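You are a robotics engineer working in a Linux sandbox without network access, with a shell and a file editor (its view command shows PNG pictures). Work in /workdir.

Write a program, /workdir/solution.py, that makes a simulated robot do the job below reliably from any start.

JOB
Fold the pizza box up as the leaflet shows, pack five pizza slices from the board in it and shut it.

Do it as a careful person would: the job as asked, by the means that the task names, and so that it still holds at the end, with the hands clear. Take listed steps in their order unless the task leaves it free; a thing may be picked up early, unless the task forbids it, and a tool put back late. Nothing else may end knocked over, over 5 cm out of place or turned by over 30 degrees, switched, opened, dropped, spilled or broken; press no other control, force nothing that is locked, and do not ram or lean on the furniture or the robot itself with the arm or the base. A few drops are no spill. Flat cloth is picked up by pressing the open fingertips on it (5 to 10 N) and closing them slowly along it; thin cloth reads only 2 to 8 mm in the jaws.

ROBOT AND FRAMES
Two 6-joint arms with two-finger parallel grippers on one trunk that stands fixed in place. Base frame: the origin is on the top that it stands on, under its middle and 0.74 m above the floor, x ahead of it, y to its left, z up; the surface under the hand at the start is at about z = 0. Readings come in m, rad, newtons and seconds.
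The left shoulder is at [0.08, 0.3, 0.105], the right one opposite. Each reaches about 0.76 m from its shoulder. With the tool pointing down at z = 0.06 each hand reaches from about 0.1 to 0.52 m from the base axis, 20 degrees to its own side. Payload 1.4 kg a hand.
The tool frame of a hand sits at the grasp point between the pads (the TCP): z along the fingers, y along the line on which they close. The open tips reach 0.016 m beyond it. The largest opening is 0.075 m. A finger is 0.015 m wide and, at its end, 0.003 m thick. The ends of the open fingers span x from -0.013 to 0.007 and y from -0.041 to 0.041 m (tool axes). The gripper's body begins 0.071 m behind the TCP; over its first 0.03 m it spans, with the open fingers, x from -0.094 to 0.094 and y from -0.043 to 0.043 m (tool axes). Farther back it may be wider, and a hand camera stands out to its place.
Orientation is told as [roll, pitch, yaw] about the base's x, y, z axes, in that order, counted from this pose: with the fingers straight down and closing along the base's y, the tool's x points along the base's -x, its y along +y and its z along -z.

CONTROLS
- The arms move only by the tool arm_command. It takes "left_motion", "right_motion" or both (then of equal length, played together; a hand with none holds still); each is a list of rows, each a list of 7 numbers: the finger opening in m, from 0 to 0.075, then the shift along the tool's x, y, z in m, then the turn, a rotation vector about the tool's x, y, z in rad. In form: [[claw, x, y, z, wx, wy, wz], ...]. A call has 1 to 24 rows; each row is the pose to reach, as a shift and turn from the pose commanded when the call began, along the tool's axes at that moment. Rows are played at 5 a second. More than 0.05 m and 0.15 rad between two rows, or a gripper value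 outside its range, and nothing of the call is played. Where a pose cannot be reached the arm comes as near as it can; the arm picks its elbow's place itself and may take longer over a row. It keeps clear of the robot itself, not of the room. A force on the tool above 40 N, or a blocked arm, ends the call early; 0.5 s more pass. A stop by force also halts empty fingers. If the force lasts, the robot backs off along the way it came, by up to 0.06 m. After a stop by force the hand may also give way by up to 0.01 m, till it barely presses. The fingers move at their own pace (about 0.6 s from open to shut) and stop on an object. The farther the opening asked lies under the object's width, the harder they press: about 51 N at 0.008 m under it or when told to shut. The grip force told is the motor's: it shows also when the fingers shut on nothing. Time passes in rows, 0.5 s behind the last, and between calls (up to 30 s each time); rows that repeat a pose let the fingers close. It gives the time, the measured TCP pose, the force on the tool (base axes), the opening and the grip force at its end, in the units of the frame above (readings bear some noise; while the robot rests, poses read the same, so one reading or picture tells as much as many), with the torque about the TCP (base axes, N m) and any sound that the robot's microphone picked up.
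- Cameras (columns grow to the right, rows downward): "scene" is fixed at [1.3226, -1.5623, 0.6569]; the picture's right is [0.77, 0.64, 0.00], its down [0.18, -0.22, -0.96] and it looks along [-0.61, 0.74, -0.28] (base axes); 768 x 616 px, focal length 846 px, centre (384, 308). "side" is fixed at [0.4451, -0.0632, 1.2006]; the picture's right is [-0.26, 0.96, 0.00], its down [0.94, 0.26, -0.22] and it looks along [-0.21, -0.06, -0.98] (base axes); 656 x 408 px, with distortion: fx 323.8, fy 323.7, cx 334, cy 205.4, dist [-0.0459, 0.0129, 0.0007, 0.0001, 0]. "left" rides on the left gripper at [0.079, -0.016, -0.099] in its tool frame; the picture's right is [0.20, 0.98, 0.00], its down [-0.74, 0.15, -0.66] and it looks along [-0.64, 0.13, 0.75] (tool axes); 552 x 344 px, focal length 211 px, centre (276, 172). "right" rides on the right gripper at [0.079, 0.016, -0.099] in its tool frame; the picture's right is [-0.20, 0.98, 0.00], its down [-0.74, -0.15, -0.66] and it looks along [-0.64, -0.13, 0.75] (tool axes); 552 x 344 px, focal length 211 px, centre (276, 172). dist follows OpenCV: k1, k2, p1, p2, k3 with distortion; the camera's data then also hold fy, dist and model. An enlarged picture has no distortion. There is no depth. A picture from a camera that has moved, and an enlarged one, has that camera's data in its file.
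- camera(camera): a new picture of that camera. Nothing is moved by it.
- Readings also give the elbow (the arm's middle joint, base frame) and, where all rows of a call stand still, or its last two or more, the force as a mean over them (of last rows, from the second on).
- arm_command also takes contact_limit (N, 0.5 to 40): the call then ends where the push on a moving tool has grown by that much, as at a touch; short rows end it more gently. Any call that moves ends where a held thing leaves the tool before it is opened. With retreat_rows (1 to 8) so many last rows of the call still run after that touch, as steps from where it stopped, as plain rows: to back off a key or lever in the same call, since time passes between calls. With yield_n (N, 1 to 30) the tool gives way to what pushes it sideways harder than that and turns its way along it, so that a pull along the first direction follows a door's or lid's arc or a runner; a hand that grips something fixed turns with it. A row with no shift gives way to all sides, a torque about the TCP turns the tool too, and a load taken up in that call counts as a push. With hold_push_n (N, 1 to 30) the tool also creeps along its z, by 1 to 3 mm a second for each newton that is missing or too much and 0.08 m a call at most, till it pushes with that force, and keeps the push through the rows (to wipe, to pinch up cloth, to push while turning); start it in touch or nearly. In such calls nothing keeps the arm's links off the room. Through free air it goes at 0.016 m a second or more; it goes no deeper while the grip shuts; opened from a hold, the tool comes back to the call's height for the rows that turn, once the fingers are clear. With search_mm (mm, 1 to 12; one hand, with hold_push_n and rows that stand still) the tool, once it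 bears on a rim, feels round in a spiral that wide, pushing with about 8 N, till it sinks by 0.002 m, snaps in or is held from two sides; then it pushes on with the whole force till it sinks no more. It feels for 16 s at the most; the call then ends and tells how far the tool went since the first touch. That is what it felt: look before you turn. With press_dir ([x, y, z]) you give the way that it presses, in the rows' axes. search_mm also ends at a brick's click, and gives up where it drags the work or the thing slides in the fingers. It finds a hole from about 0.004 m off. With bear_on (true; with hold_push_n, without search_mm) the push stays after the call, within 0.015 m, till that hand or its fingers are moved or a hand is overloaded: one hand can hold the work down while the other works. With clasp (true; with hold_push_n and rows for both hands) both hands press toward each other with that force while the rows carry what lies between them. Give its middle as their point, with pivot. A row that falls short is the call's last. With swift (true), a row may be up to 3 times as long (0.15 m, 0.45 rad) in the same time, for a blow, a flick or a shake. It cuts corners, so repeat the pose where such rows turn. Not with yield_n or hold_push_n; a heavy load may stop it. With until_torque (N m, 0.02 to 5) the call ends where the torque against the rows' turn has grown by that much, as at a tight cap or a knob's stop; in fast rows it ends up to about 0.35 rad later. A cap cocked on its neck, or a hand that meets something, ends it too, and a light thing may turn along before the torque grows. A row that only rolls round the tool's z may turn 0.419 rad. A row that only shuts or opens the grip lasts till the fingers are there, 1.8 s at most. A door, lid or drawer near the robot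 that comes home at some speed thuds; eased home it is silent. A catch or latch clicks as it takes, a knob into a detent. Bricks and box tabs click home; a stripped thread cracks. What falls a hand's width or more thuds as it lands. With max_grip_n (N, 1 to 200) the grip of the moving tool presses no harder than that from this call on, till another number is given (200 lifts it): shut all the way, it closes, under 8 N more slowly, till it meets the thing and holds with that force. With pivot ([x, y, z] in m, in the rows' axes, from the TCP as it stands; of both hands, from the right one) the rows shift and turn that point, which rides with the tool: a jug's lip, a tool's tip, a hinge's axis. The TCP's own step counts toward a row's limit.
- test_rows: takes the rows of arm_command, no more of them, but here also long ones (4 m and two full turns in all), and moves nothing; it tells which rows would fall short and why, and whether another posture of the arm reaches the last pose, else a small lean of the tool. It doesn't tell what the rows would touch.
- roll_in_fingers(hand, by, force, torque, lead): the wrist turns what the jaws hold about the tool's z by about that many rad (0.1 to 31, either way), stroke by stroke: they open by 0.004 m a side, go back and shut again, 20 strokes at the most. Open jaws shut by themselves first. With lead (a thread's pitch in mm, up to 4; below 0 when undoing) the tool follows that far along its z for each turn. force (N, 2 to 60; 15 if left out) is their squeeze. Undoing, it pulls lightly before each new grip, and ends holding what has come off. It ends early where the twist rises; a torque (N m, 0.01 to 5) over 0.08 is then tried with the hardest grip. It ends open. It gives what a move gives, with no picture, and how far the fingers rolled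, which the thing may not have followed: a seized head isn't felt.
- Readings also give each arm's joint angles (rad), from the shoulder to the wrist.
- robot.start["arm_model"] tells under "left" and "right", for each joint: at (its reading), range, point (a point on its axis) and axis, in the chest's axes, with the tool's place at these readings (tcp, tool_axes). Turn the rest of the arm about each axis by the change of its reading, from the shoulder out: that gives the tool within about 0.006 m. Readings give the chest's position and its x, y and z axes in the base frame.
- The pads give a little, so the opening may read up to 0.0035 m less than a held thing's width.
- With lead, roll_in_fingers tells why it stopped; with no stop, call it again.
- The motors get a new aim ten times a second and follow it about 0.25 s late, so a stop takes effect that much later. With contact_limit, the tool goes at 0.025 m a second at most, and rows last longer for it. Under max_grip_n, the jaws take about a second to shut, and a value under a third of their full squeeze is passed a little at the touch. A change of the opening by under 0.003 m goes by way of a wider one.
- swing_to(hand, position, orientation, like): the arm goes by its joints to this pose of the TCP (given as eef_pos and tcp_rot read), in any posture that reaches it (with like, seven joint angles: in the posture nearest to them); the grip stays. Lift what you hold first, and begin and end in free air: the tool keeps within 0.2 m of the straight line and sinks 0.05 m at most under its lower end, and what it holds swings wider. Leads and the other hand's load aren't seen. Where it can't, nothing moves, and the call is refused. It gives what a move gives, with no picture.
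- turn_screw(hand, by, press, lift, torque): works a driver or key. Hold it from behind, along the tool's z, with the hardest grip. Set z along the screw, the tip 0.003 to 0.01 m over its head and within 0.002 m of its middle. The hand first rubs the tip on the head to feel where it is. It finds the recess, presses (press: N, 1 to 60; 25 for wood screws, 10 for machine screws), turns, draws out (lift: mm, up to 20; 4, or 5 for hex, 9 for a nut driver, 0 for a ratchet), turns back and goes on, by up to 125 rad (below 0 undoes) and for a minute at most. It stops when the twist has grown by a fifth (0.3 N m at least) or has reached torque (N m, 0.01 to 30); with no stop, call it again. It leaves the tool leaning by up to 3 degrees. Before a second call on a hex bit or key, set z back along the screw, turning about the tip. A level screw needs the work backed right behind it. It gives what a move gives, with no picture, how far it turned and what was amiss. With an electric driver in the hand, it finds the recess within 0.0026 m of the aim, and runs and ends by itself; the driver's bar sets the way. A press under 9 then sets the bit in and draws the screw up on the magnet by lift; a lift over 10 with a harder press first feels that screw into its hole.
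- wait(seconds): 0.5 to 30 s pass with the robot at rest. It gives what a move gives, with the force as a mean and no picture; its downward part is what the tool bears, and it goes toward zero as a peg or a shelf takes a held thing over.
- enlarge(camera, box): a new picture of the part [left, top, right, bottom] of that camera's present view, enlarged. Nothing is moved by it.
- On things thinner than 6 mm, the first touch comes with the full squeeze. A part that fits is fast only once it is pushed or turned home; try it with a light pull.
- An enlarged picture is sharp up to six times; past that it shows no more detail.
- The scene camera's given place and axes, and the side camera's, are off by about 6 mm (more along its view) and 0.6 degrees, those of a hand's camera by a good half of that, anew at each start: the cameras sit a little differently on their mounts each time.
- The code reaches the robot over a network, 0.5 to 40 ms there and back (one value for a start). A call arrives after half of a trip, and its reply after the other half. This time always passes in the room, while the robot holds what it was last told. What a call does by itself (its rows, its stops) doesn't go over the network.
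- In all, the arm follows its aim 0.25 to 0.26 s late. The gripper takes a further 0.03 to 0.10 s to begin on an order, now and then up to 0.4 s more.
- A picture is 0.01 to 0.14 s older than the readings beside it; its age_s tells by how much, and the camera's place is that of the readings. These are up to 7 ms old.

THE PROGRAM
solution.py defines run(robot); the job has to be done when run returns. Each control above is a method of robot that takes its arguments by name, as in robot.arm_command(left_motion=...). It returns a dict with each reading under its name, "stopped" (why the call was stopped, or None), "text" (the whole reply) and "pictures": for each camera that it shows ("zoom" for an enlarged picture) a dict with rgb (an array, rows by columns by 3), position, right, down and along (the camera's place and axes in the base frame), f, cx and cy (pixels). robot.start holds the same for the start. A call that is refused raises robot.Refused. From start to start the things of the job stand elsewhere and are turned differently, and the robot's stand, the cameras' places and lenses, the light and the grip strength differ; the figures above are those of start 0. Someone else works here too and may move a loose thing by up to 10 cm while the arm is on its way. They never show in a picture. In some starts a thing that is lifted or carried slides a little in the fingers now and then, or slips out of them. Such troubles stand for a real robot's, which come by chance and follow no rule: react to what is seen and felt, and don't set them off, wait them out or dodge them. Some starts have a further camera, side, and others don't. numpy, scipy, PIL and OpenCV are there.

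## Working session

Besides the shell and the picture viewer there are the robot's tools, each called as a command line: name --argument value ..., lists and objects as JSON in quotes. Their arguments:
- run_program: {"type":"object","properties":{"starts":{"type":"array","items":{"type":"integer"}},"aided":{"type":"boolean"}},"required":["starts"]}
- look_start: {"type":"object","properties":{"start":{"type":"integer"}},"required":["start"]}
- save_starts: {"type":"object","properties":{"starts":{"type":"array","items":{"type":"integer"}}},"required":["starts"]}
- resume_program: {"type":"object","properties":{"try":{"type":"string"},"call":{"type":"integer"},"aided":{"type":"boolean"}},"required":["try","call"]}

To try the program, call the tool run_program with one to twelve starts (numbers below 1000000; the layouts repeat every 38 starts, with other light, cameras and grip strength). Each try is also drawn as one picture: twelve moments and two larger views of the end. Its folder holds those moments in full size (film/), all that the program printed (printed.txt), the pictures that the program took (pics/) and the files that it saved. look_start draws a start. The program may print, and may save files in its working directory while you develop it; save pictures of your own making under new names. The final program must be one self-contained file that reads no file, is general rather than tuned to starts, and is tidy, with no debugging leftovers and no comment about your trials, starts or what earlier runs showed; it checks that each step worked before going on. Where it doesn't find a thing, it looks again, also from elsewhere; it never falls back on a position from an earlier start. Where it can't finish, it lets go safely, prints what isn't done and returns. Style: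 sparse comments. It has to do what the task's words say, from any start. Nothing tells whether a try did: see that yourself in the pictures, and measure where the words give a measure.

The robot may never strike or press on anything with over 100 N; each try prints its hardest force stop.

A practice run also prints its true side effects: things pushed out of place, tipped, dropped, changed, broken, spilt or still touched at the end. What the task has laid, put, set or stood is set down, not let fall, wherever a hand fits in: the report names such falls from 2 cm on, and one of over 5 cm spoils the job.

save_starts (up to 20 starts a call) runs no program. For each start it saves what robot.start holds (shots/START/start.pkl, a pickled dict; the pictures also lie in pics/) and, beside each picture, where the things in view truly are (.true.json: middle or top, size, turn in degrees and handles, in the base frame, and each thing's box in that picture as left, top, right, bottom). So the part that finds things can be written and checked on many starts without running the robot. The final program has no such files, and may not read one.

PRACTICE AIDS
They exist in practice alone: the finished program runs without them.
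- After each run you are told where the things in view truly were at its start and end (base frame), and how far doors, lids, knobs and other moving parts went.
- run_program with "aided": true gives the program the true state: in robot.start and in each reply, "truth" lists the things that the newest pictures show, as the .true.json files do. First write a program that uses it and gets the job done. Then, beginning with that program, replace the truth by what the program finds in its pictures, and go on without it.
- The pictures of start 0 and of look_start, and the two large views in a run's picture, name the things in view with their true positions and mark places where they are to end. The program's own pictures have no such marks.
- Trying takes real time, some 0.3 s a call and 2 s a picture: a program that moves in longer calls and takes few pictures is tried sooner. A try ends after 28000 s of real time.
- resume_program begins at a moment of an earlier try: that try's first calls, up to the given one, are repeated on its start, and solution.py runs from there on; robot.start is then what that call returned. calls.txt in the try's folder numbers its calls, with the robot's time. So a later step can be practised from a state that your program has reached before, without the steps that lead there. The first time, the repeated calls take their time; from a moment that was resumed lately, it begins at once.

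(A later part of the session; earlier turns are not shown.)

```bash
cd /workdir; for s in 1 39 77 115; do echo "=== $s"; head -1 runs/037_start$s/log.txt; awk '/pry., .inner/{f=1} f' runs/037_start$s/log.txt | cut -c1-170 | head -60; done
```

```text
=== 1
variant 1 {'empty': 1, 'shove': 4, 'back': 3, 'flap': (55, 115)} /workdir/runs/037_start1
# ('pry', 'inner') right cost 0.0 call 184 t=378 cpu 0.0
  r tip=153,33,0 w=75 e=0,0,0 F=0,-2,10 g=0 
  r tip=151,32,-0 w=61 e=1,-0,0 F=-1,2,13 g=0 
  r tip=127,30,13 w=29 e=-4,-2,-1 F=2,3,4 g=0 box=267,-159,2 -263 t0 rim=11
  r tip=165,31,64 w=75 e=3,-0,1 F=-2,-2,-0 g=0 box=267,-160,2 -263 t0 
   fit 0.58 err [2.  4.2] 1.2
# ('pry', 'inner') right cost 0.0 call 196 t=400 cpu 0.0
  r tip=151,35,1 w=75 e=0,0,0 F=-1,0,6 g=0 
  r tip=147,35,1 w=67 e=-0,-0,0 F=2,4,14 g=9 box=267,-159,2 -263 t0 
  r tip=133,34,21 w=52 e=-1,-0,-1 F=-3,4,12 g=2 box=269,-168,2 -263 t0 inner=10 rim=52
  r tip=162,33,64 w=75 e=2,0,0 F=-3,-2,-1 g=0 box=270,-173,2 -263 t0 inner=1 rim=24
   fit 0.65 err [1.5 5. ] 1.4
# ('raise', 'front') left cost 0.0 call 206 t=411 cpu 1.5
  hold r tip=-43,-3,1 w=0 e=0,0,0 F=2,1,15 g=43 
  l tip=202,1,-1 w=0 e=0,0,0 F=1,2,11 g=40 
  l tip=122,-5,70 w=0 e=-4,-2,-1 F=-2,5,-1 g=40 box=271,-176,2 -263 t0 front=34 inner=7 rim=43 side-=75
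  l tip=87,2,42 w=0 e=-2,0,-1 F=-4,9,3 g=40 box=272,-187,2 -263 t0 ear+=80 ear-=77 front=63 inner=2 rim=25 side+=74
  l tip=165,-4,82 w=0 e=-0,-1,1 F=0,-0,-1 g=40 ear-=65 front=30 side-=67
   fit 0.75 err [3.2 3.5] 1.1
# ('lock', 'front') left cost 0.2 call 224 t=438 cpu 0.8
  hold r tip=-41,-126,18 w=3 e=0,0,-0 F=3,0,1 g=55 box=267,-181,2 -262 t0 ear+=76 front=14 heel-=4 side-=86
  l tip=204,37,46 w=56 e=0,1,0 F=0,-0,2 g=0 box=267,-182,2 -262 t0 ear+=74 ear-=63
  l tip=75,35,81 w=56 e=-6,-1,-1 F=-1,4,-1 g=0 box=267,-183,2 -262 t0 ear-=61
  l tip=67,41,51 w=56 e=-1,2,-1 F=-1,5,-1 g=0 front=12 heel-=6
  l tip=66,42,38 w=56 e=-1,2,-1 F=-0,-0,1 g=0 ear-=59
  l tip=59,41,23 w=33 e=-1,2,-1 F=-1,4,0 g=0 box=267,-183,2 -263 t0 
  l tip=59,38,12 w=17 e=-2,1,-1 F=1,-5,0 g=0 
  l tip=63,39,5 w=0 e=-3,1,-1 F=1,-4,1 g=42 
  l tip=69,35,67 w=34 e=-1,-0,-1 F=-1,-1,-1 g=0 
   fit 0.79 err [4.5 6.3] 1.3
# ('turn', 'heel-') right cost 0.2 call 249 t=478 cpu 1.2
  hold l tip=44,4,1 w=0 e=0,0,0 F=-2,3,18 g=42 front=21 heel-=25 side-=76
  r tip=-111,-125,32 w=44 e=0,0,-0 F=0,0,1 g=0 box=268,-183,2 -263 t0 
  r tip=-112,-126,30 w=2 e=0,-0,-0 F=-0,-0,-0 g=34 front=11 heel-=4 side-=86
  r tip=-49,-108,31 w=2 e=-1,-0,1 F=3,-2,4 g=34 heel-=144 rim=23
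  r tip=-80,-97,61 w=40 e=-0,-1,-0 F=1,0,-0 g=0 front=19 heel-=76 side-=76
   fit 0.63 err [2.8 4.3] 1.3
# ('raise', 'front') left cost 0.0 call 262 t=506 cpu 1.2
  hold r tip=-45,-3,1 w=0 e=0,-0,0 F=2,0,18 g=38 heel+=74
  l tip=191,3,-2 w=0 e=0,0,0 F=-2,7,16 g=42 
  l tip=120,-6,41 w=0 e=-5,-3,-1 F=-2,4,-1 g=42 ear-=66 front=43 rim=27 side-=69
  l tip=76,-4,48 w=0 e=-5,-2,-1 F=-3,8,1 g=43 ear+=104 ear-=103 front=95 rim=23 side-=67
  l tip=165,-4,84 w=0 e=-1,-1,1 F=-1,-0,-1 g=42 ear-=68 front=49 side+=72
   fit 0.68 err [ 1.9 19.7] 1.1
# ('lock', 'front') left cost 0.2 call 282 t=539 cpu 0.8
  hold r tip=-39,-124,23 w=2 e=0,1,-0 F=0,0,3 g=49 box=263,-184,2 -262 t0 ear+=76 ear-=83 front=45 heel-=35 side-=86
  l tip=180,36,63 w=56 e=0,1,0 F=-0,0,1 g=0 box=264,-183,2 -263 t0 
  l tip=77,34,81 w=56 e=-5,-1,-1 F=-1,5,-1 g=0 box=264,-184,2 -262 t0 ear+=93 ear-=89 front=87 inner=4 rim=32
  l tip=66,37,58 w=56 e=-2,0,-1 F=0,2,10 g=0 ear+=110 ear-=93 front=91 inner=12 rim=60 side+=78
  l tip=63,37,45 w=56 e=-2,0,-1 F=0,0,12 g=0 inner=16 rim=81 side+=90 side-=88
  l tip=50,36,32 w=34 e=-3,-0,-1 F=-1,1,10 g=0 ear+=93 heel-=32 inner=33 rim=89
  l tip=57,34,23 w=17 e=-3,-1,-0 F=-1,-2,14 g=9 box=265,-184,2 -262 t0 ear+=90 ear-=90 front=89 inner=68 rim=93
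  l tip=58,35,22 w=16 e=-4,-1,-1 F=-3,6,21 g=44 inner=77 rim=87
  l tip=71,32,66 w=34 e=-1,-0,-0 F=0,-0,0 g=0 box=266,-182,2 -263 t0 ear+=81 ear-=86 front=59 inner=43 rim=56 side+=79
   fit 0.58 err [1.7 5.2] 1.1
# ('finish', 'heel-') right cost 0.2 call 306 t=578 cpu 0.7
  hold l tip=158,-61,-2 w=0 e=-0,0,0 F=2,-3,17 g=38 ear+=77 ear-=76 front=50 heel-=54 inner=40 rim=50 side-=76
  r tip=-105,-107,32 w=44 e=0,-0,-1 F=-1,0,1 g=0 
  r tip=-104,-107,30 w=3 e=1,0,-0 F=-2,0,0 g=34 box=258,-192,3 -255 t1 ear-=82 front=47 heel-=41 side-=85
  r tip=-46,-108,29 w=3 e=0,-0,1 F=-2,-1,0 g=34 box=262,-195,6 -257 t3 back=2 heel-=149
=== 39
variant 0 {} /workdir/runs/037_start39
# ('pry', 'inner') right cost 0.0 call 181 t=375 cpu 0.0
  r tip=152,32,0 w=75 e=0,0,0 F=2,-1,11 g=0 box=270,-166,2 -262 t0 
  r tip=150,31,-0 w=63 e=1,-0,-0 F=2,4,12 g=10 box=270,-164,2 -262 t0 
  r tip=129,31,16 w=41 e=-3,-1,-1 F=-0,3,7 g=0 box=269,-170,2 -263 t0 rim=8
  r tip=166,30,63 w=75 e=3,-0,1 F=-1,-1,-0 g=0 
   fit 0.64 err [3. 4.] 1.1
# ('pry', 'inner') right cost 0.0 call 193 t=397 cpu 0.0
  r tip=152,34,1 w=75 e=0,0,0 F=1,1,7 g=0 
  r tip=147,33,1 w=68 e=-0,-0,0 F=0,5,14 g=5 
  r tip=133,32,20 w=50 e=-1,-1,-1 F=2,4,8 g=0 box=271,-183,2 -263 t0 rim=28
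  r tip=166,31,61 w=74 e=3,-0,1 F=-1,-1,-1 g=0 rim=22
   fit 0.69 err [2.3 4.9] 1.0
# ('raise', 'front') left cost 0.0 call 203 t=409 cpu 1.8
  hold r tip=-42,-3,1 w=0 e=-0,0,-0 F=-1,-1,15 g=42 
  l tip=205,3,-2 w=0 e=0,0,0 F=0,4,15 g=39 
  l tip=124,-4,72 w=0 e=-5,-2,-1 F=-2,5,-2 g=39 box=272,-189,2 -263 t0 front=32 inner=7 rim=42
  l tip=89,2,42 w=0 e=-2,-0,-1 F=-3,9,4 g=40 box=273,-198,2 -263 t0 ear+=79 ear-=75 front=58 inner=1 rim=24 side-=68
  l tip=165,-4,83 w=0 e=-1,-1,1 F=-2,-1,-2 g=40 ear-=65 front=28 side+=75
   fit 0.86 err [3.5 3.7] 0.8
# ('lock', 'front') left cost 0.0 call 221 t=435 cpu 0.8
  hold r tip=-27,-130,43 w=2 e=6,1,-2 F=2,-1,17 g=53 box=277,-188,2 -263 t0 ear+=75 front=2 heel-=70 side-=92
  l tip=208,1,43 w=56 e=0,1,0 F=-0,-0,2 g=0 box=277,-187,2 -264 t0 
  l tip=63,-1,83 w=56 e=-8,-1,-2 F=-2,4,-2 g=0 
  l tip=54,5,53 w=56 e=-4,1,-2 F=-3,4,-1 g=0 box=277,-186,2 -264 t0 
  l tip=59,6,36 w=56 e=-2,2,-1 F=1,-2,0 g=0 
  l tip=52,6,22 w=34 e=-2,2,-1 F=1,-2,2 g=0 
  l tip=54,3,13 w=16 e=-4,1,-1 F=2,-4,0 g=0 
  l tip=60,5,7 w=0 e=-3,1,-1 F=-1,3,-1 g=38 
  l tip=68,0,70 w=34 e=-2,-0,-0 F=-2,4,-1 g=0 
   fit 0.75 err [3.8 4.6] 0.7
# ('raise', 'front') left cost 0.0 call 246 t=477 cpu 1.7
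  hold r tip=-42,-3,1 w=0 e=-0,0,-0 F=-1,-1,14 g=39 box=266,-188,2 -266 t0 front=10 heel-=67 side-=77
  l tip=202,2,-1 w=0 e=0,0,0 F=0,3,14 g=43 
  l tip=120,-6,68 w=0 e=-5,-2,-1 F=-2,4,-2 g=42 ear-=70 front=45 rim=29 side-=71
  l tip=74,1,53 w=0 e=-6,-0,-1 F=-3,6,6 g=42 box=267,-202,2 -265 t0 ear+=85 ear-=84 front=77 side-=67
  l tip=165,-3,82 w=0 e=-0,-0,0 F=0,-0,-3 g=42 ear-=65 front=39 rim=23 side+=72
   fit 0.53 err [2.8 3.7] 0.5
# ('lock', 'front') left cost 0.2 call 267 t=516 cpu 0.6
  hold r tip=-40,-125,19 w=5 e=-0,0,0 F=-1,0,1 g=3 box=259,-200,2 -264 t0 ear+=76 ear-=72 front=31 heel-=11 side-=81
  l tip=196,37,54 w=56 e=0,1,0 F=1,0,2 g=0 box=262,-197,2 -265 t0 ear-=79 front=28 heel-=4 side-=87
  l tip=74,34,82 w=56 e=-6,-1,-2 F=-1,7,0 g=0 box=261,-200,2 -264 t0 ear+=101 ear-=90 front=90 inner=7 rim=39
  l tip=60,35,57 w=56 e=-2,0,-1 F=-0,6,4 g=0 ear+=108 inner=14 rim=68 side+=84
  l tip=60,35,43 w=56 e=-2,0,-1 F=1,2,6 g=0 ear+=104 rim=85 side+=90 side-=89
  l tip=63,35,28 w=34 e=-0,0,-0 F=1,-0,11 g=3 box=262,-201,2 -264 t0 ear+=92 inner=34 rim=97
  l tip=69,34,23 w=18 e=-1,-1,1 F=-2,5,14 g=16 box=262,-201,2 -263 t0 ear+=90 inner=62
  l tip=72,33,22 w=16 e=-1,-1,1 F=-3,8,21 g=52 front=89 inner=72 rim=90
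  l tip=76,33,71 w=34 e=-0,-0,0 F=-0,2,0 g=0 box=262,-197,3 -264 t1 ear+=82 ear-=86 front=61 inner=38 rim=58 side+=78
   fit 0.69 err [1.2 3. ] 0.4
# ('turn', 'heel-') right cost 0.2 call 291 t=557 cpu 0.8
SNAG no free path
   TEXT left hand out of reach, approached as far as the arm can: row 6 (row 6: the arm would meet the other arm; short by 0.016 m and 0.052 rad)
SNAG2 out of reach
   fit 0.77 err [3.7 3.7] 0.2
# ('turn', 'heel-') right cost 0.2 call 299 t=566 cpu 0.8
  hold l tip=159,-60,-1 w=0 e=0,0,-0 F=1,-2,16 g=42 box=262,-197,2 -264 t0 ear+=78 ear-=76 front=51 heel-=24 inner=37 rim=54 side-=76
  r tip=-107,-118,33 w=44 e=0,-0,-0 F=-0,-1,2 g=0 
  r tip=-108,-113,28 w=10 e=0,0,-0 F=3,0,-0 g=0 box=261,-196,2 -264 t0 heel-=33
  r tip=-46,-107,30 w=2 e=0,0,1 F=2,0,0 g=34 box=263,-200,4 -264 t1 ear-=83 front=49 heel-=144 side-=85
  r tip=-79,-96,61 w=40 e=0,-1,-1 F=0,-0,-1 g=0 box=265,-199,2 -265 t0 ear-=76 heel-=76 side-=76
   fit 0.67 err [3.  4.3] 1.5
=== 77
variant 2 {'shove': 8, 'back': 6, 'flap': (80, 160), 'wing': (82, 160)} /workdir/runs/037_start77
# ('pry', 'inner') right cost 0.0 call 181 t=371 cpu 0.0
  r tip=154,33,1 w=75 e=0,0,0 F=2,-0,9 g=0 
  r tip=151,32,-0 w=62 e=0,-0,-0 F=1,5,10 g=5 box=275,-163,2 -262 t0 
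  r tip=129,31,15 w=37 e=-3,-2,-1 F=-0,3,6 g=0 box=274,-175,2 -263 t0 rim=9
  r tip=169,30,64 w=75 e=3,-0,1 F=-1,-3,-0 g=0 box=275,-176,2 -263 t0 
   fit 0.57 err [1.4 4.5] 0.9
# ('pry', 'inner') right cost 0.0 call 193 t=394 cpu 0.0
  r tip=152,35,1 w=74 e=0,0,0 F=2,3,11 g=0 
  r tip=147,34,1 w=66 e=-0,-0,-0 F=0,5,12 g=8 box=275,-175,2 -263 t0 
  r tip=131,32,20 w=49 e=-2,-0,-1 F=-3,2,13 g=13 box=276,-190,2 -264 t0 inner=8 rim=44
  r tip=167,30,62 w=75 e=3,-0,1 F=-2,-2,0 g=0 box=277,-191,2 -264 t0 inner=-0 rim=22
   fit 0.63 err [1.7 4.9] 1.3
# ('raise', 'front') left cost 0.0 call 203 t=405 cpu 1.2
  hold r tip=-43,-2,1 w=0 e=0,-0,0 F=1,-2,14 g=43 
  l tip=204,3,-1 w=0 e=0,0,0 F=3,3,12 g=39 
  l tip=123,-4,72 w=0 e=-5,-2,-1 F=-2,7,-1 g=40 box=277,-197,2 -264 t0 front=31 inner=8 rim=44 side-=77
  l tip=88,1,41 w=0 e=-2,-0,-1 F=-3,9,3 g=40 box=278,-207,2 -264 t0 ear+=79 ear-=75 front=59 inner=1 rim=24 side+=75
  l tip=167,-6,81 w=0 e=-0,-1,1 F=0,-0,-2 g=40 ear-=65 front=28 side-=68
   fit 0.77 err [2.5 4.4] 0.7
# ('lock', 'front') left cost 0.2 call 221 t=431 cpu 0.7
  hold r tip=-40,-126,18 w=4 e=0,0,0 F=3,-1,2 g=6 box=271,-203,2 -263 t0 ear+=76 front=18 heel-=9 side-=84
  l tip=210,37,41 w=56 e=0,1,0 F=1,1,1 g=0 box=272,-200,2 -264 t0 front=12 heel-=4 side-=87
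  l tip=53,34,84 w=56 e=-10,-2,-3 F=-2,5,-3 g=0 box=271,-200,2 -264 t0 
  l tip=42,39,53 w=56 e=-6,1,-2 F=-2,6,-2 g=0 box=271,-199,2 -264 t0 
  l tip=47,41,37 w=56 e=-5,1,-2 F=2,-2,1 g=0 
  l tip=41,41,22 w=34 e=-5,1,-2 F=1,-5,1 g=0 
  l tip=41,39,15 w=17 e=-6,0,-2 F=1,-4,0 g=0 
  l tip=58,39,5 w=0 e=-3,1,-2 F=0,-4,0 g=42 
  l tip=68,35,69 w=34 e=-2,-0,-0 F=-1,4,-1 g=0 
   fit 0.77 err [4.6 5. ] 1.0
# ('turn', 'heel-') right cost 0.2 call 246 t=471 cpu 0.9
  hold l tip=44,3,1 w=0 e=0,0,0 F=-4,4,15 g=42 front=20 heel-=25 side-=78
  r tip=-111,-124,31 w=44 e=0,-0,-0 F=1,0,2 g=0 box=272,-200,2 -264 t0 
  r tip=-113,-126,29 w=2 e=0,-0,-0 F=0,0,0 g=34 front=12 heel-=4 side-=87
  r tip=-49,-108,30 w=2 e=-0,-0,2 F=1,-2,3 g=33 heel-=143
  r tip=-79,-96,62 w=40 e=-0,-1,-0 F=1,0,-1 g=0 front=20 heel-=76 side-=79
   fit 0.64 err [3.  4.9] 1.1
# ('raise', 'front') left cost 0.0 call 259 t=500 cpu 1.2
  hold r tip=-46,-5,1 w=0 e=-0,0,0 F=-0,-1,14 g=39 
  l tip=191,2,-1 w=0 e=0,0,0 F=2,3,12 g=42 
  l tip=120,-6,40 w=0 e=-5,-2,-1 F=-2,4,-0 g=42 ear-=68 front=41 rim=27 side-=73
  l tip=77,-3,49 w=0 e=-5,-2,-1 F=-2,7,1 g=43 box=272,-201,2 -264 t0 ear+=98 ear-=98 front=92 rim=22 side-=68
  l tip=164,-2,83 w=0 e=-1,-0,1 F=-0,0,-0 g=42 ear-=69 front=47 side+=72
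   fit 0.34 err [1.9 5.8] 1.0
# ('lock', 'front') left cost 0.0 call 279 t=535 cpu 0.6
  hold r tip=-29,-121,37 w=35 e=4,3,-2 F=4,-3,15 g=36 box=278,-198,2 -261 t0 ear+=76 ear-=89 front=44 side-=92
  l tip=183,1,61 w=56 e=0,1,0 F=-0,-0,1 g=0 
  l tip=57,-3,85 w=56 e=-10,-2,-2 F=-2,6,-2 g=0 box=277,-198,2 -261 t0 ear+=84 front=76 rim=27
  l tip=53,2,56 w=56 e=-4,1,-2 F=-2,7,3 g=2 ear+=88 front=85
  l tip=78,3,45 w=56 e=2,1,-0 F=-3,8,10 g=3 ear+=77 front=57 inner=3 rim=33
  l tip=63,5,23 w=33 e=-0,1,0 F=0,2,4 g=2 ear+=94 front=90 inner=1 rim=23
  l tip=70,6,21 w=18 e=-1,1,2 F=-0,2,14 g=14 box=277,-200,2 -260 t0 ear+=90 front=87 rim=21
  l tip=80,9,20 w=4 e=-0,2,3 F=-1,4,28 g=17 ear+=88 front=85 inner=-3 rim=13
  l tip=74,1,66 w=34 e=-1,0,1 F=-2,5,-1 g=1 box=276,-199,6 -260 t3 back=3 ear+=83 front=72 inner=1 rim=23
   fit 0.51 err [4.  3.3] 1.5
real 982 sim 573 cpu 142
=== 115
variant 3 {'empty': 1, 'curl': 27, 'top': 80} /workdir/runs/037_start115
# ('pry', 'inner') right cost 0.0 call 180 t=366 cpu 0.1
  r tip=153,34,0 w=74 e=0,0,0 F=-1,-0,8 g=0 
  r tip=149,34,0 w=61 e=0,-0,-0 F=-1,5,12 g=10 box=257,-153,2 -252 t0 
  r tip=125,31,11 w=26 e=-4,-3,-1 F=-1,0,4 g=0 box=260,-165,2 -253 t0 rim=13
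  r tip=165,30,64 w=75 e=3,-0,1 F=-1,-2,-1 g=0 box=260,-166,2 -253 t0 
   fit 0.53 err [2.5 3.6] 0.5
# ('pry', 'inner') right cost 0.0 call 192 t=392 cpu 0.0
  r tip=151,36,2 w=75 e=0,0,0 F=-2,-0,6 g=0 
  r tip=147,35,1 w=68 e=-0,-0,-0 F=-0,5,13 g=10 box=260,-165,2 -253 t0 
  r tip=132,34,20 w=48 e=-1,-1,-1 F=1,4,9 g=7 box=265,-180,2 -254 t0 inner=8 rim=52
  r tip=166,31,62 w=75 e=3,-0,1 F=-1,-2,-1 g=0 inner=-0 rim=26
   fit 0.61 err [1.8 3.5] 1.1
# ('pry', 'inner') right cost 0.0 call 202 t=403 cpu 0.0
  r tip=148,34,2 w=75 e=0,0,0 F=0,4,8 g=0 
  r tip=144,34,1 w=67 e=-0,-0,-0 F=0,5,13 g=7 box=264,-179,2 -254 t0 
  r tip=127,32,20 w=46 e=-1,-1,-1 F=-2,5,12 g=6 box=264,-183,2 -255 t0 inner=12 rim=80
  r tip=165,32,62 w=74 e=3,-0,1 F=-1,-1,-1 g=0 box=265,-185,2 -254 t0 inner=0 rim=38
   fit 0.63 err [3.  3.5] 0.3
# ('raise', 'front') left cost 0.0 call 212 t=414 cpu 1.9
  hold r tip=-43,-2,1 w=0 e=-0,0,0 F=-0,-0,15 g=40 
  l tip=197,2,-2 w=0 e=0,0,0 F=-2,8,16 g=39 
  l tip=120,-3,61 w=0 e=-4,-2,-0 F=-2,6,-2 g=39 front=20 inner=8 rim=74
  l tip=63,-4,55 w=0 e=-6,-3,0 F=-1,2,-0 g=39 front=4 inner=0 rim=60
  l tip=164,-3,84 w=0 e=-0,-1,1 F=0,-1,-1 g=39 inner=-2 rim=45
   fit 0.79 err [2.6 4.8] 0.5
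# ('raise', 'front') left cost 0.0 call 230 t=440 cpu 0.2
  l tip=191,2,-1 w=0 e=0,0,0 F=-2,8,18 g=39 
  l tip=110,-5,59 w=0 e=-5,-3,-0 F=-2,4,-1 g=39 front=14 inner=4 rim=93
  l tip=63,-5,56 w=0 e=-7,-3,0 F=-1,3,-0 g=39 front=4 inner=0 rim=62
  l tip=164,-3,84 w=0 e=-1,-1,1 F=0,0,-2 g=39 inner=-2 rim=47
   fit 0.79 err [2.3 5.1] 0.5
# ('lock', 'front') left cost 0.0 call 244 t=454 cpu 1.7
  hold r tip=-32,-120,37 w=35 e=3,4,-2 F=2,-3,16 g=32 box=272,-183,2 -252 t0 front=0 side-=92
  l tip=201,2,51 w=56 e=0,1,-0 F=-0,1,1 g=0 
  l tip=66,-3,82 w=56 e=-8,-2,1 F=-2,3,-2 g=0 box=271,-183,2 -252 t0 
  l tip=52,-9,52 w=56 e=-3,-3,1 F=-2,5,-2 g=0 
  l tip=57,-8,36 w=56 e=-1,-2,1 F=2,-4,1 g=0 
  l tip=52,-7,22 w=33 e=-1,-2,1 F=2,-2,1 g=0 
  l tip=54,-5,13 w=17 e=-3,-2,1 F=2,-5,0 g=0 
  l tip=60,-6,6 w=0 e=-2,-2,1 F=2,-3,1 g=43 
  l tip=69,-2,70 w=34 e=-1,-1,0 F=-3,4,-0 g=0 
   fit 0.54 err [2.3 6. ] 0.8
# ('lock', 'front') left cost 0.0 call 269 t=489 cpu 1.0
  hold r tip=-36,-122,28 w=33 e=0,4,-2 F=4,-2,12 g=29 box=278,-193,3 -247 t1 heel-=57
  l tip=202,-1,50 w=56 e=1,-0,-0 F=-1,0,1 g=0 
  l tip=65,-2,83 w=56 e=-8,-3,1 F=-3,4,-2 g=0 
  l tip=54,-8,53 w=56 e=-3,-3,1 F=0,-0,1 g=0 
  l tip=57,-7,38 w=56 e=-1,-2,1 F=0,0,1 g=0 
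  l tip=51,-8,23 w=34 e=-1,-3,1 F=0,-1,2 g=0 
  l tip=55,-4,12 w=17 e=-3,-2,1 F=2,-5,-0 g=0 heel-=55
  l tip=60,-6,6 w=0 e=-2,-2,1 F=2,-3,0 g=43 
  l tip=69,-1,68 w=34 e=-1,-1,0 F=-1,1,-0 g=0 
   fit 0.48 err [2.1 5.3] 0.6
# ('finish', 'heel-') right cost 0.2 call 294 t=526 cpu 0.6
  hold l tip=111,-0,2 w=0 e=0,0,0 F=0,1,17 g=42 box=280,-191,2 -246 t0 heel-=59 side-=77
  r tip=-94,-96,30 w=44 e=1,-0,-1 F=0,-0,2 g=0 
  r tip=-95,-100,30 w=10 e=0,-0,-0 F=-3,-1,-0 g=0 
  r tip=-50,-104,28 w=3 e=-2,0,1 F=2,3,-1 g=36 box=278,-198,3 -249 t1 front=-4 heel-=143 side-=80
  r tip=-80,-94,62 w=40 e=-0,-1,-0 F=0,0,-2 g=0 box=278,-198,2 -249 t1 front=0 heel-=80 side-=77
   fit 0.62 err [3.7 4.7] 1.6
```

```bash
cd /workdir && cat rec.py | head -50; python3 rec.py 037_start39 260 292 scene 4
```

```text
import sys,pickle,cv2,numpy as np
def load(run):
    r=pickle.load(open(f'/workdir/runs/{run}/rec.pkl','rb'))
    for v in r['views']:
        if 'jpg' in v: v['rgb']=cv2.imdecode(v['jpg'],1)
    return r
if __name__=='__main__':
    r=load(sys.argv[1]); a,b=int(sys.argv[2]),int(sys.argv[3]); cam=sys.argv[4] if len(sys.argv)>4 else 'scene'
    cols=int(sys.argv[5]) if len(sys.argv)>5 else 3
    W=1440//cols
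    t=[]
    for v in r['views']:
        if a<=v['call']<=b and (cam=='all' or v['camera']==cam or (cam=='hand' and v['camera'] in('left','right'))):
            im=cv2.resize(v['rgb'],(W,int(W*0.75)),interpolation=cv2.INTER_AREA).copy(); cv2.putText(im,f"{v['call']} {v['job']}",(4,16),0,0.5,(255,255,0),1); t.append(im)
    while len(t)%cols: t.append(t[0]*0)
    cv2.imwrite('/workdir/pics/m.png',np.vstack([np.hstack(t[i:i+cols]) for i in range(0,len(t),cols)])[...,::-1])
```

View /workdir/pics/m.png

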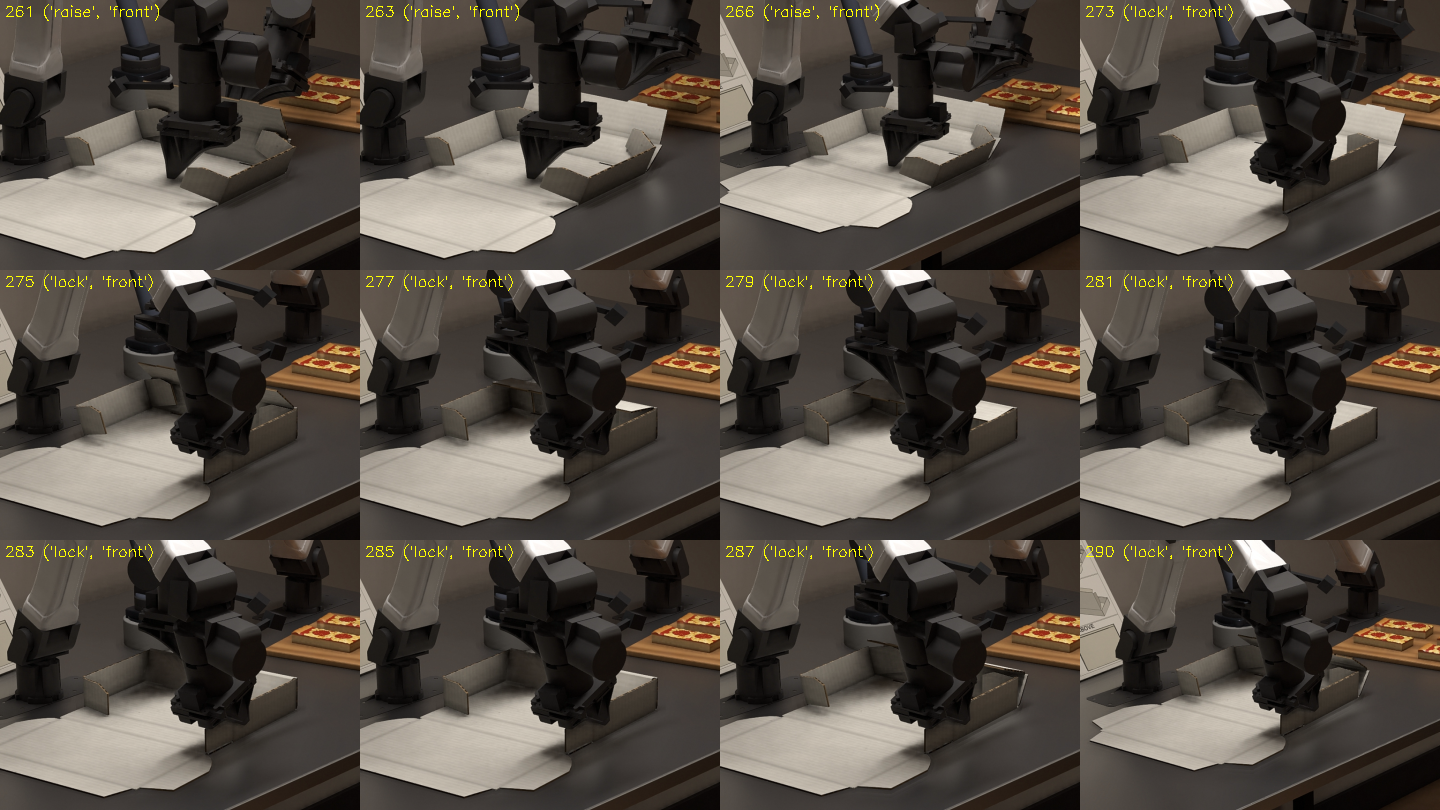

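```bash
cd /workdir && cat src/body.py src/space.py src/geom.py; grep -n "hold r" -B1 runs/037_start*/log.txt | grep -A1 lock | head -30
```

```text
HANDS = ('left', 'right')
TIP = 0.016
# Convex pieces of one finger, closed, on the tool's +y side, and of the gripper's body (tool axes).
FINGER = [np.array([(x, y, z) for x0, x1, t, z in piece for x in (x0, x1) for y in (0, t)]) / 1000 for piece in (
    [(-4, 6, 3, 16), (-27, 7, 8, -8)], [(-27, 7, 8, -8), (-52, 7, 17, -32)], [(-52, 7, 17, -32), (-92, 7, 24, -43), (-92, 7, 24, -56)])]


def block(lo, hi):
    return np.array([(x, y, z) for x in (lo[0], hi[0]) for y in (lo[1], hi[1]) for z in (lo[2], hi[2])], float)


RAIL, MOTOR, MOUNT = (block(*corners) for corners in GRIPPER[1:])
POST = [(vec(0, 0, 0.005), vec(0, 0, 0.07), 0.05), (vec(0, 0, 0.07), vec(-0.16, 0, 0.62), 0.025)]


def finger_pieces(opening):
    return [(p + (0, opening / 2, 0)) * (1, s, 1) for p in FINGER for s in (1, -1)]


def arm_capsules(chain, q):
    p = [apply(T, a) for T, a in zip(chain.frames(q), chain.point)]
    wrist = apply(chain.forward(q), chain.wrist)
    return [(p[0] * (1, 1, 0), p[0], 0.042), (p[0], p[1], 0.052), (p[1], p[2], 0.04), (p[2], p[2] + 0.3 * (p[3] - p[2]), 0.078),
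            (p[2], p[3], 0.055), (p[3], wrist, 0.045), (wrist, wrist + 1.6 * (p[4] - wrist), 0.042)]


def capsule_hull(a, b, r):
    ball = np.vstack([np.eye(3), -np.eye(3), block(-np.ones(3), np.ones(3)) / 3 ** 0.5]) * r * 1.15
    return np.vstack([a + ball, b + ball])


# The gripper as balls (x, y, z, radius in tool axes): one closed finger, and the body.
FINGER_BALLS = np.array([(x, y, z, r) for xs, y, z, r in [
    ((1,), 1.5, 12, 4), ((2, -12), 3, 2, 5), ((2, -11, -24), 4, -10, 5.5), ((0, -18, -37), 7, -24, 8), ((-3, -28, -55), 10, -38, 11),
    ((-5, -42, -80), 12, -50, 12)] for x in xs]) / 1000
BODY_BALLS = np.array([(x, y, -65, 12) for x in (-83, -57, -31, -4) for y in (-36, -12, 12, 36)]
                      + [(-53, 0, z, 44) for z in (-110, -150, -190)] + [(x, 0, -110, 27) for x in (10, 42, 74)]) / 1000
FINGERS = 2 * len(FINGER_BALLS)
HAND_BALLS = np.vstack([FINGER_BALLS, FINGER_BALLS * (1, -1, 1, 1), BODY_BALLS])
SPREAD = np.outer(np.sign(HAND_BALLS[:, 1]) * (np.arange(len(HAND_BALLS)) < FINGERS), (0, 0.5, 0, 0))


def carried(Ts, balls):
    centres = apply(Ts, balls[..., :3])
    return np.concatenate([centres, np.broadcast_to(balls[..., 3:], centres.shape[:-1] + (1,))], -1)


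def string_of_balls(capsules, counts, extra=0.0):
    return np.concatenate([np.concatenate([a + (b - a) * s, np.full(a.shape[:-1] + (1,), r + extra)], -1)[..., None, :]
                           for (a, b, r), n in zip(capsules, counts) for s in np.linspace(0, 1, n)], -2)


def hand_balls(Ts, jaw):
    return carried(Ts, HAND_BALLS + np.asarray(jaw)[..., None, None] * SPREAD)


def arm_balls(chain, qs, jaw):
    """Fingers, gripper body and arm, for a stack of postures."""
    return np.concatenate([hand_balls(chain.forward(qs), jaw), string_of_balls(arm_capsules(chain, qs)[2:], (6, 2, 5, 2, 2), 0.006)], -2)


class Space:
    """Things to keep clear of: slabs (frame, low corner, high corner) and balls."""

    def __init__(self, slabs=(), balls=None):
        self.slabs = list(slabs)
        balls = np.zeros((0, 4)) if balls is None else balls.reshape(-1, 4)
        self.trees = [(r, spatial.cKDTree(balls[balls[:, 3] == r, :3])) for r in np.unique(balls[:, 3])]

    def clearance(self, balls):
        """The free distance around each ball."""
        centre = balls[..., :3]
        free = np.ones(centre.shape[:-1])
        for T, low, high in self.slabs:
            p = (centre - T[:3, 3]) @ T[:3, :3]
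            free = np.minimum(free, np.linalg.norm(np.maximum(np.maximum(low - p, p - high), 0), axis=-1))
        for r, tree in self.trees:
            free = np.minimum(free, tree.query(centre, distance_upper_bound=r + 0.12)[0] - r)
        return free - balls[..., 3]


TABLE_SLAB = (np.eye(4), vec(-2, -2, -1), vec(2, 2, 0))
POST_BALLS = string_of_balls(POST, (2, 16))


def card_slabs(box, folds, without=()):
    return [(box @ T, vec(*PANELS[name]['outline'].min(0), 0), vec(*PANELS[name]['outline'].max(0), THICK))
            for name, T in panel_frames(folds).items() if name not in without]


def lying(folds):
    return [name for name, T in panel_frames(folds).items() if apply(T, np.insert(PANELS[name]['outline'], 2, 0, 1))[:, 2].max() < 0.008]


def joint_path(postures, step=0.07):
    out = [postures[0][None]]
    for a, b in zip(postures, postures[1:]):
        out.append(np.linspace(a, b, 1 + max(1, math.ceil(np.abs(b - a).max() / step)))[1:])
    return np.vstack(out)


def free_path(chain, space, qa, qb, jaw, load=None):
    """Postures that lead from qa to qb through free air, or None."""
    low, high = chain.range[:, 0] + 0.1, chain.range[:, 1] - 0.1

    def free(qs):
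        balls = arm_balls(chain, qs, jaw)
        return space.clearance(balls if load is None else np.concatenate([balls, carried(chain.forward(qs), load)], -2))

    def room(qs):
        return chain.joints(chain.forward(qs))[1].min()

    def raised(q, by):
        up = chain.joints([shifted(chain.forward(q), by * Z)])[0][0]
        return np.clip(np.r_[up[:5], q[5]], low, high)

    def routes():
        rng = np.random.default_rng(1)
        yield []
        for top in (0.08, 0.11, 0.15, 0.2, 0.26):
            yield [raised(q, max(0.0, top - chain.forward(q)[2, 3])) for q in (qa, qb)]
        for k in range(100):
            middle = np.clip((qa + qb) / 2 + rng.normal(size=6) * (0.2 + k / 100), low, high)
            yield [raised(qa, rng.uniform(0, 0.12)), raised(middle, rng.uniform(0, 0.2)), raised(qb, rng.uniform(0, 0.12))]

    ends, least = free(np.array([qa, qb])) - 0.003, min(0.07, room(np.array([qa, qb])) - 0.02)
    for margin in (0.015, 0.006):
        for route in routes():
            qs = joint_path([qa, *route, qb])
            gone = np.r_[0, np.cumsum(np.abs(np.diff(qs, axis=0)).max(1))][:, None]
            need = np.minimum(margin, np.minimum(ends[0] + margin * gone, ends[1] + margin * (gone[-1] - gone)))
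            if room(qs) >= least and (free(qs) >= need).all():
                return [qa, *route, qb]
import functools
import itertools
import math
import re

import cv2
import numpy as np
from scipy import linalg, ndimage, optimize, sparse, spatial
from scipy.sparse import csgraph
from scipy.spatial.transform import Rotation

X, Y, Z = np.eye(3)
DOWN = np.diag([-1.0, 1.0, -1.0])
rad, deg = math.radians, math.degrees


def vec(*a):
    return np.array(a, float)


def unit(v):
    return v / np.linalg.norm(v)


def turn(axis, angle):
    return Rotation.from_rotvec(np.asarray(axis, float) * angle).as_matrix()


def rotvec(R):
    return Rotation.from_matrix(R).as_rotvec()


def pose(p=(0, 0, 0), R=None):
    T = np.eye(4)
    T[:3, 3] = p
    if R is not None:
        T[:3, :3] = R
    return T


def inv(T):
    return pose(-T[:3, :3].T @ T[:3, 3], T[:3, :3].T)


def apply(T, p):
    p = np.asarray(p, float)
    return p @ np.swapaxes(T[..., :3, :3], -1, -2) + (T[..., :3, 3] if p.ndim == 1 else T[..., None, :3, 3])


def about(point, axis, angle):
    R = turn(axis, angle)
    return pose(point - R @ point, R)


def shifted(T, d):
    return pose(T[:3, 3] + d, T[:3, :3])


def blend(A, B, s):
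    w = rotvec(B[:3, :3] @ A[:3, :3].T)
    return pose(A[:3, 3] + s * (B[:3, 3] - A[:3, 3]), turn(w, s) @ A[:3, :3])


def gap(A, B):
    return np.linalg.norm(A[:3, 3] - B[:3, 3]), np.linalg.norm(rotvec(B[:3, :3] @ A[:3, :3].T))


def wrap(a):
    return (a + math.pi) % (2 * math.pi) - math.pi


def flat_pose(x, y, yaw):
    return pose((x, y, 0), turn(Z, yaw))


def yaw_of(T):
    return math.atan2(T[1, 0], T[0, 0])


def axes(z, y):
    z = unit(np.asarray(z, float))
    y = unit(y - (y @ z) * z)
    return np.column_stack([np.cross(y, z), y, z])
runs/037_start1/log.txt-110-# ('lock', 'front') left cost 0.2 call 224 t=438 cpu 0.8
runs/037_start1/log.txt:111:  hold r tip=-41,-126,18 w=3 e=0,0,-0 F=3,0,1 g=55 box=267,-181,2 -262 t0 ear+=76 front=14 heel-=4 side-=86
--
runs/037_start1/log.txt-135-# ('lock', 'front') left cost 0.2 call 282 t=539 cpu 0.8
runs/037_start1/log.txt:136:  hold r tip=-39,-124,23 w=2 e=0,1,-0 F=0,0,3 g=49 box=263,-184,2 -262 t0 ear+=76 ear-=83 front=45 heel-=35 side-=86
--
runs/037_start115/log.txt-122-# ('lock', 'front') left cost 0.0 call 244 t=454 cpu 1.7
runs/037_start115/log.txt:123:  hold r tip=-32,-120,37 w=35 e=3,4,-2 F=2,-3,16 g=32 box=272,-183,2 -252 t0 front=0 side-=92
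--
runs/037_start115/log.txt-133-# ('lock', 'front') left cost 0.0 call 269 t=489 cpu 1.0
runs/037_start115/log.txt:134:  hold r tip=-36,-122,28 w=33 e=0,4,-2 F=4,-2,12 g=29 box=278,-193,3 -247 t1 heel-=57
--
runs/037_start39/log.txt-110-# ('lock', 'front') left cost 0.0 call 221 t=435 cpu 0.8
runs/037_start39/log.txt:111:  hold r tip=-27,-130,43 w=2 e=6,1,-2 F=2,-1,17 g=53 box=277,-188,2 -263 t0 ear+=75 front=2 heel-=70 side-=92
--
runs/037_start39/log.txt-128-# ('lock', 'front') left cost 0.2 call 267 t=516 cpu 0.6
runs/037_start39/log.txt:129:  hold r tip=-40,-125,19 w=5 e=-0,0,0 F=-1,0,1 g=3 box=259,-200,2 -264 t0 ear+=76 ear-=72 front=31 heel-=11 side-=81
--
runs/037_start77/log.txt-110-# ('lock', 'front') left cost 0.2 call 221 t=431 cpu 0.7
runs/037_start77/log.txt:111:  hold r tip=-40,-126,18 w=4 e=0,0,0 F=3,-1,2 g=6 box=271,-203,2 -263 t0 ear+=76 front=18 heel-=9 side-=84
--
runs/037_start77/log.txt-135-# ('lock', 'front') left cost 0.0 call 279 t=535 cpu 0.6
runs/037_start77/log.txt:136:  hold r tip=-29,-121,37 w=35 e=4,3,-2 F=4,-3,15 g=36 box=278,-198,2 -261 t0 ear+=76 ear-=89 front=44 side-=92
```

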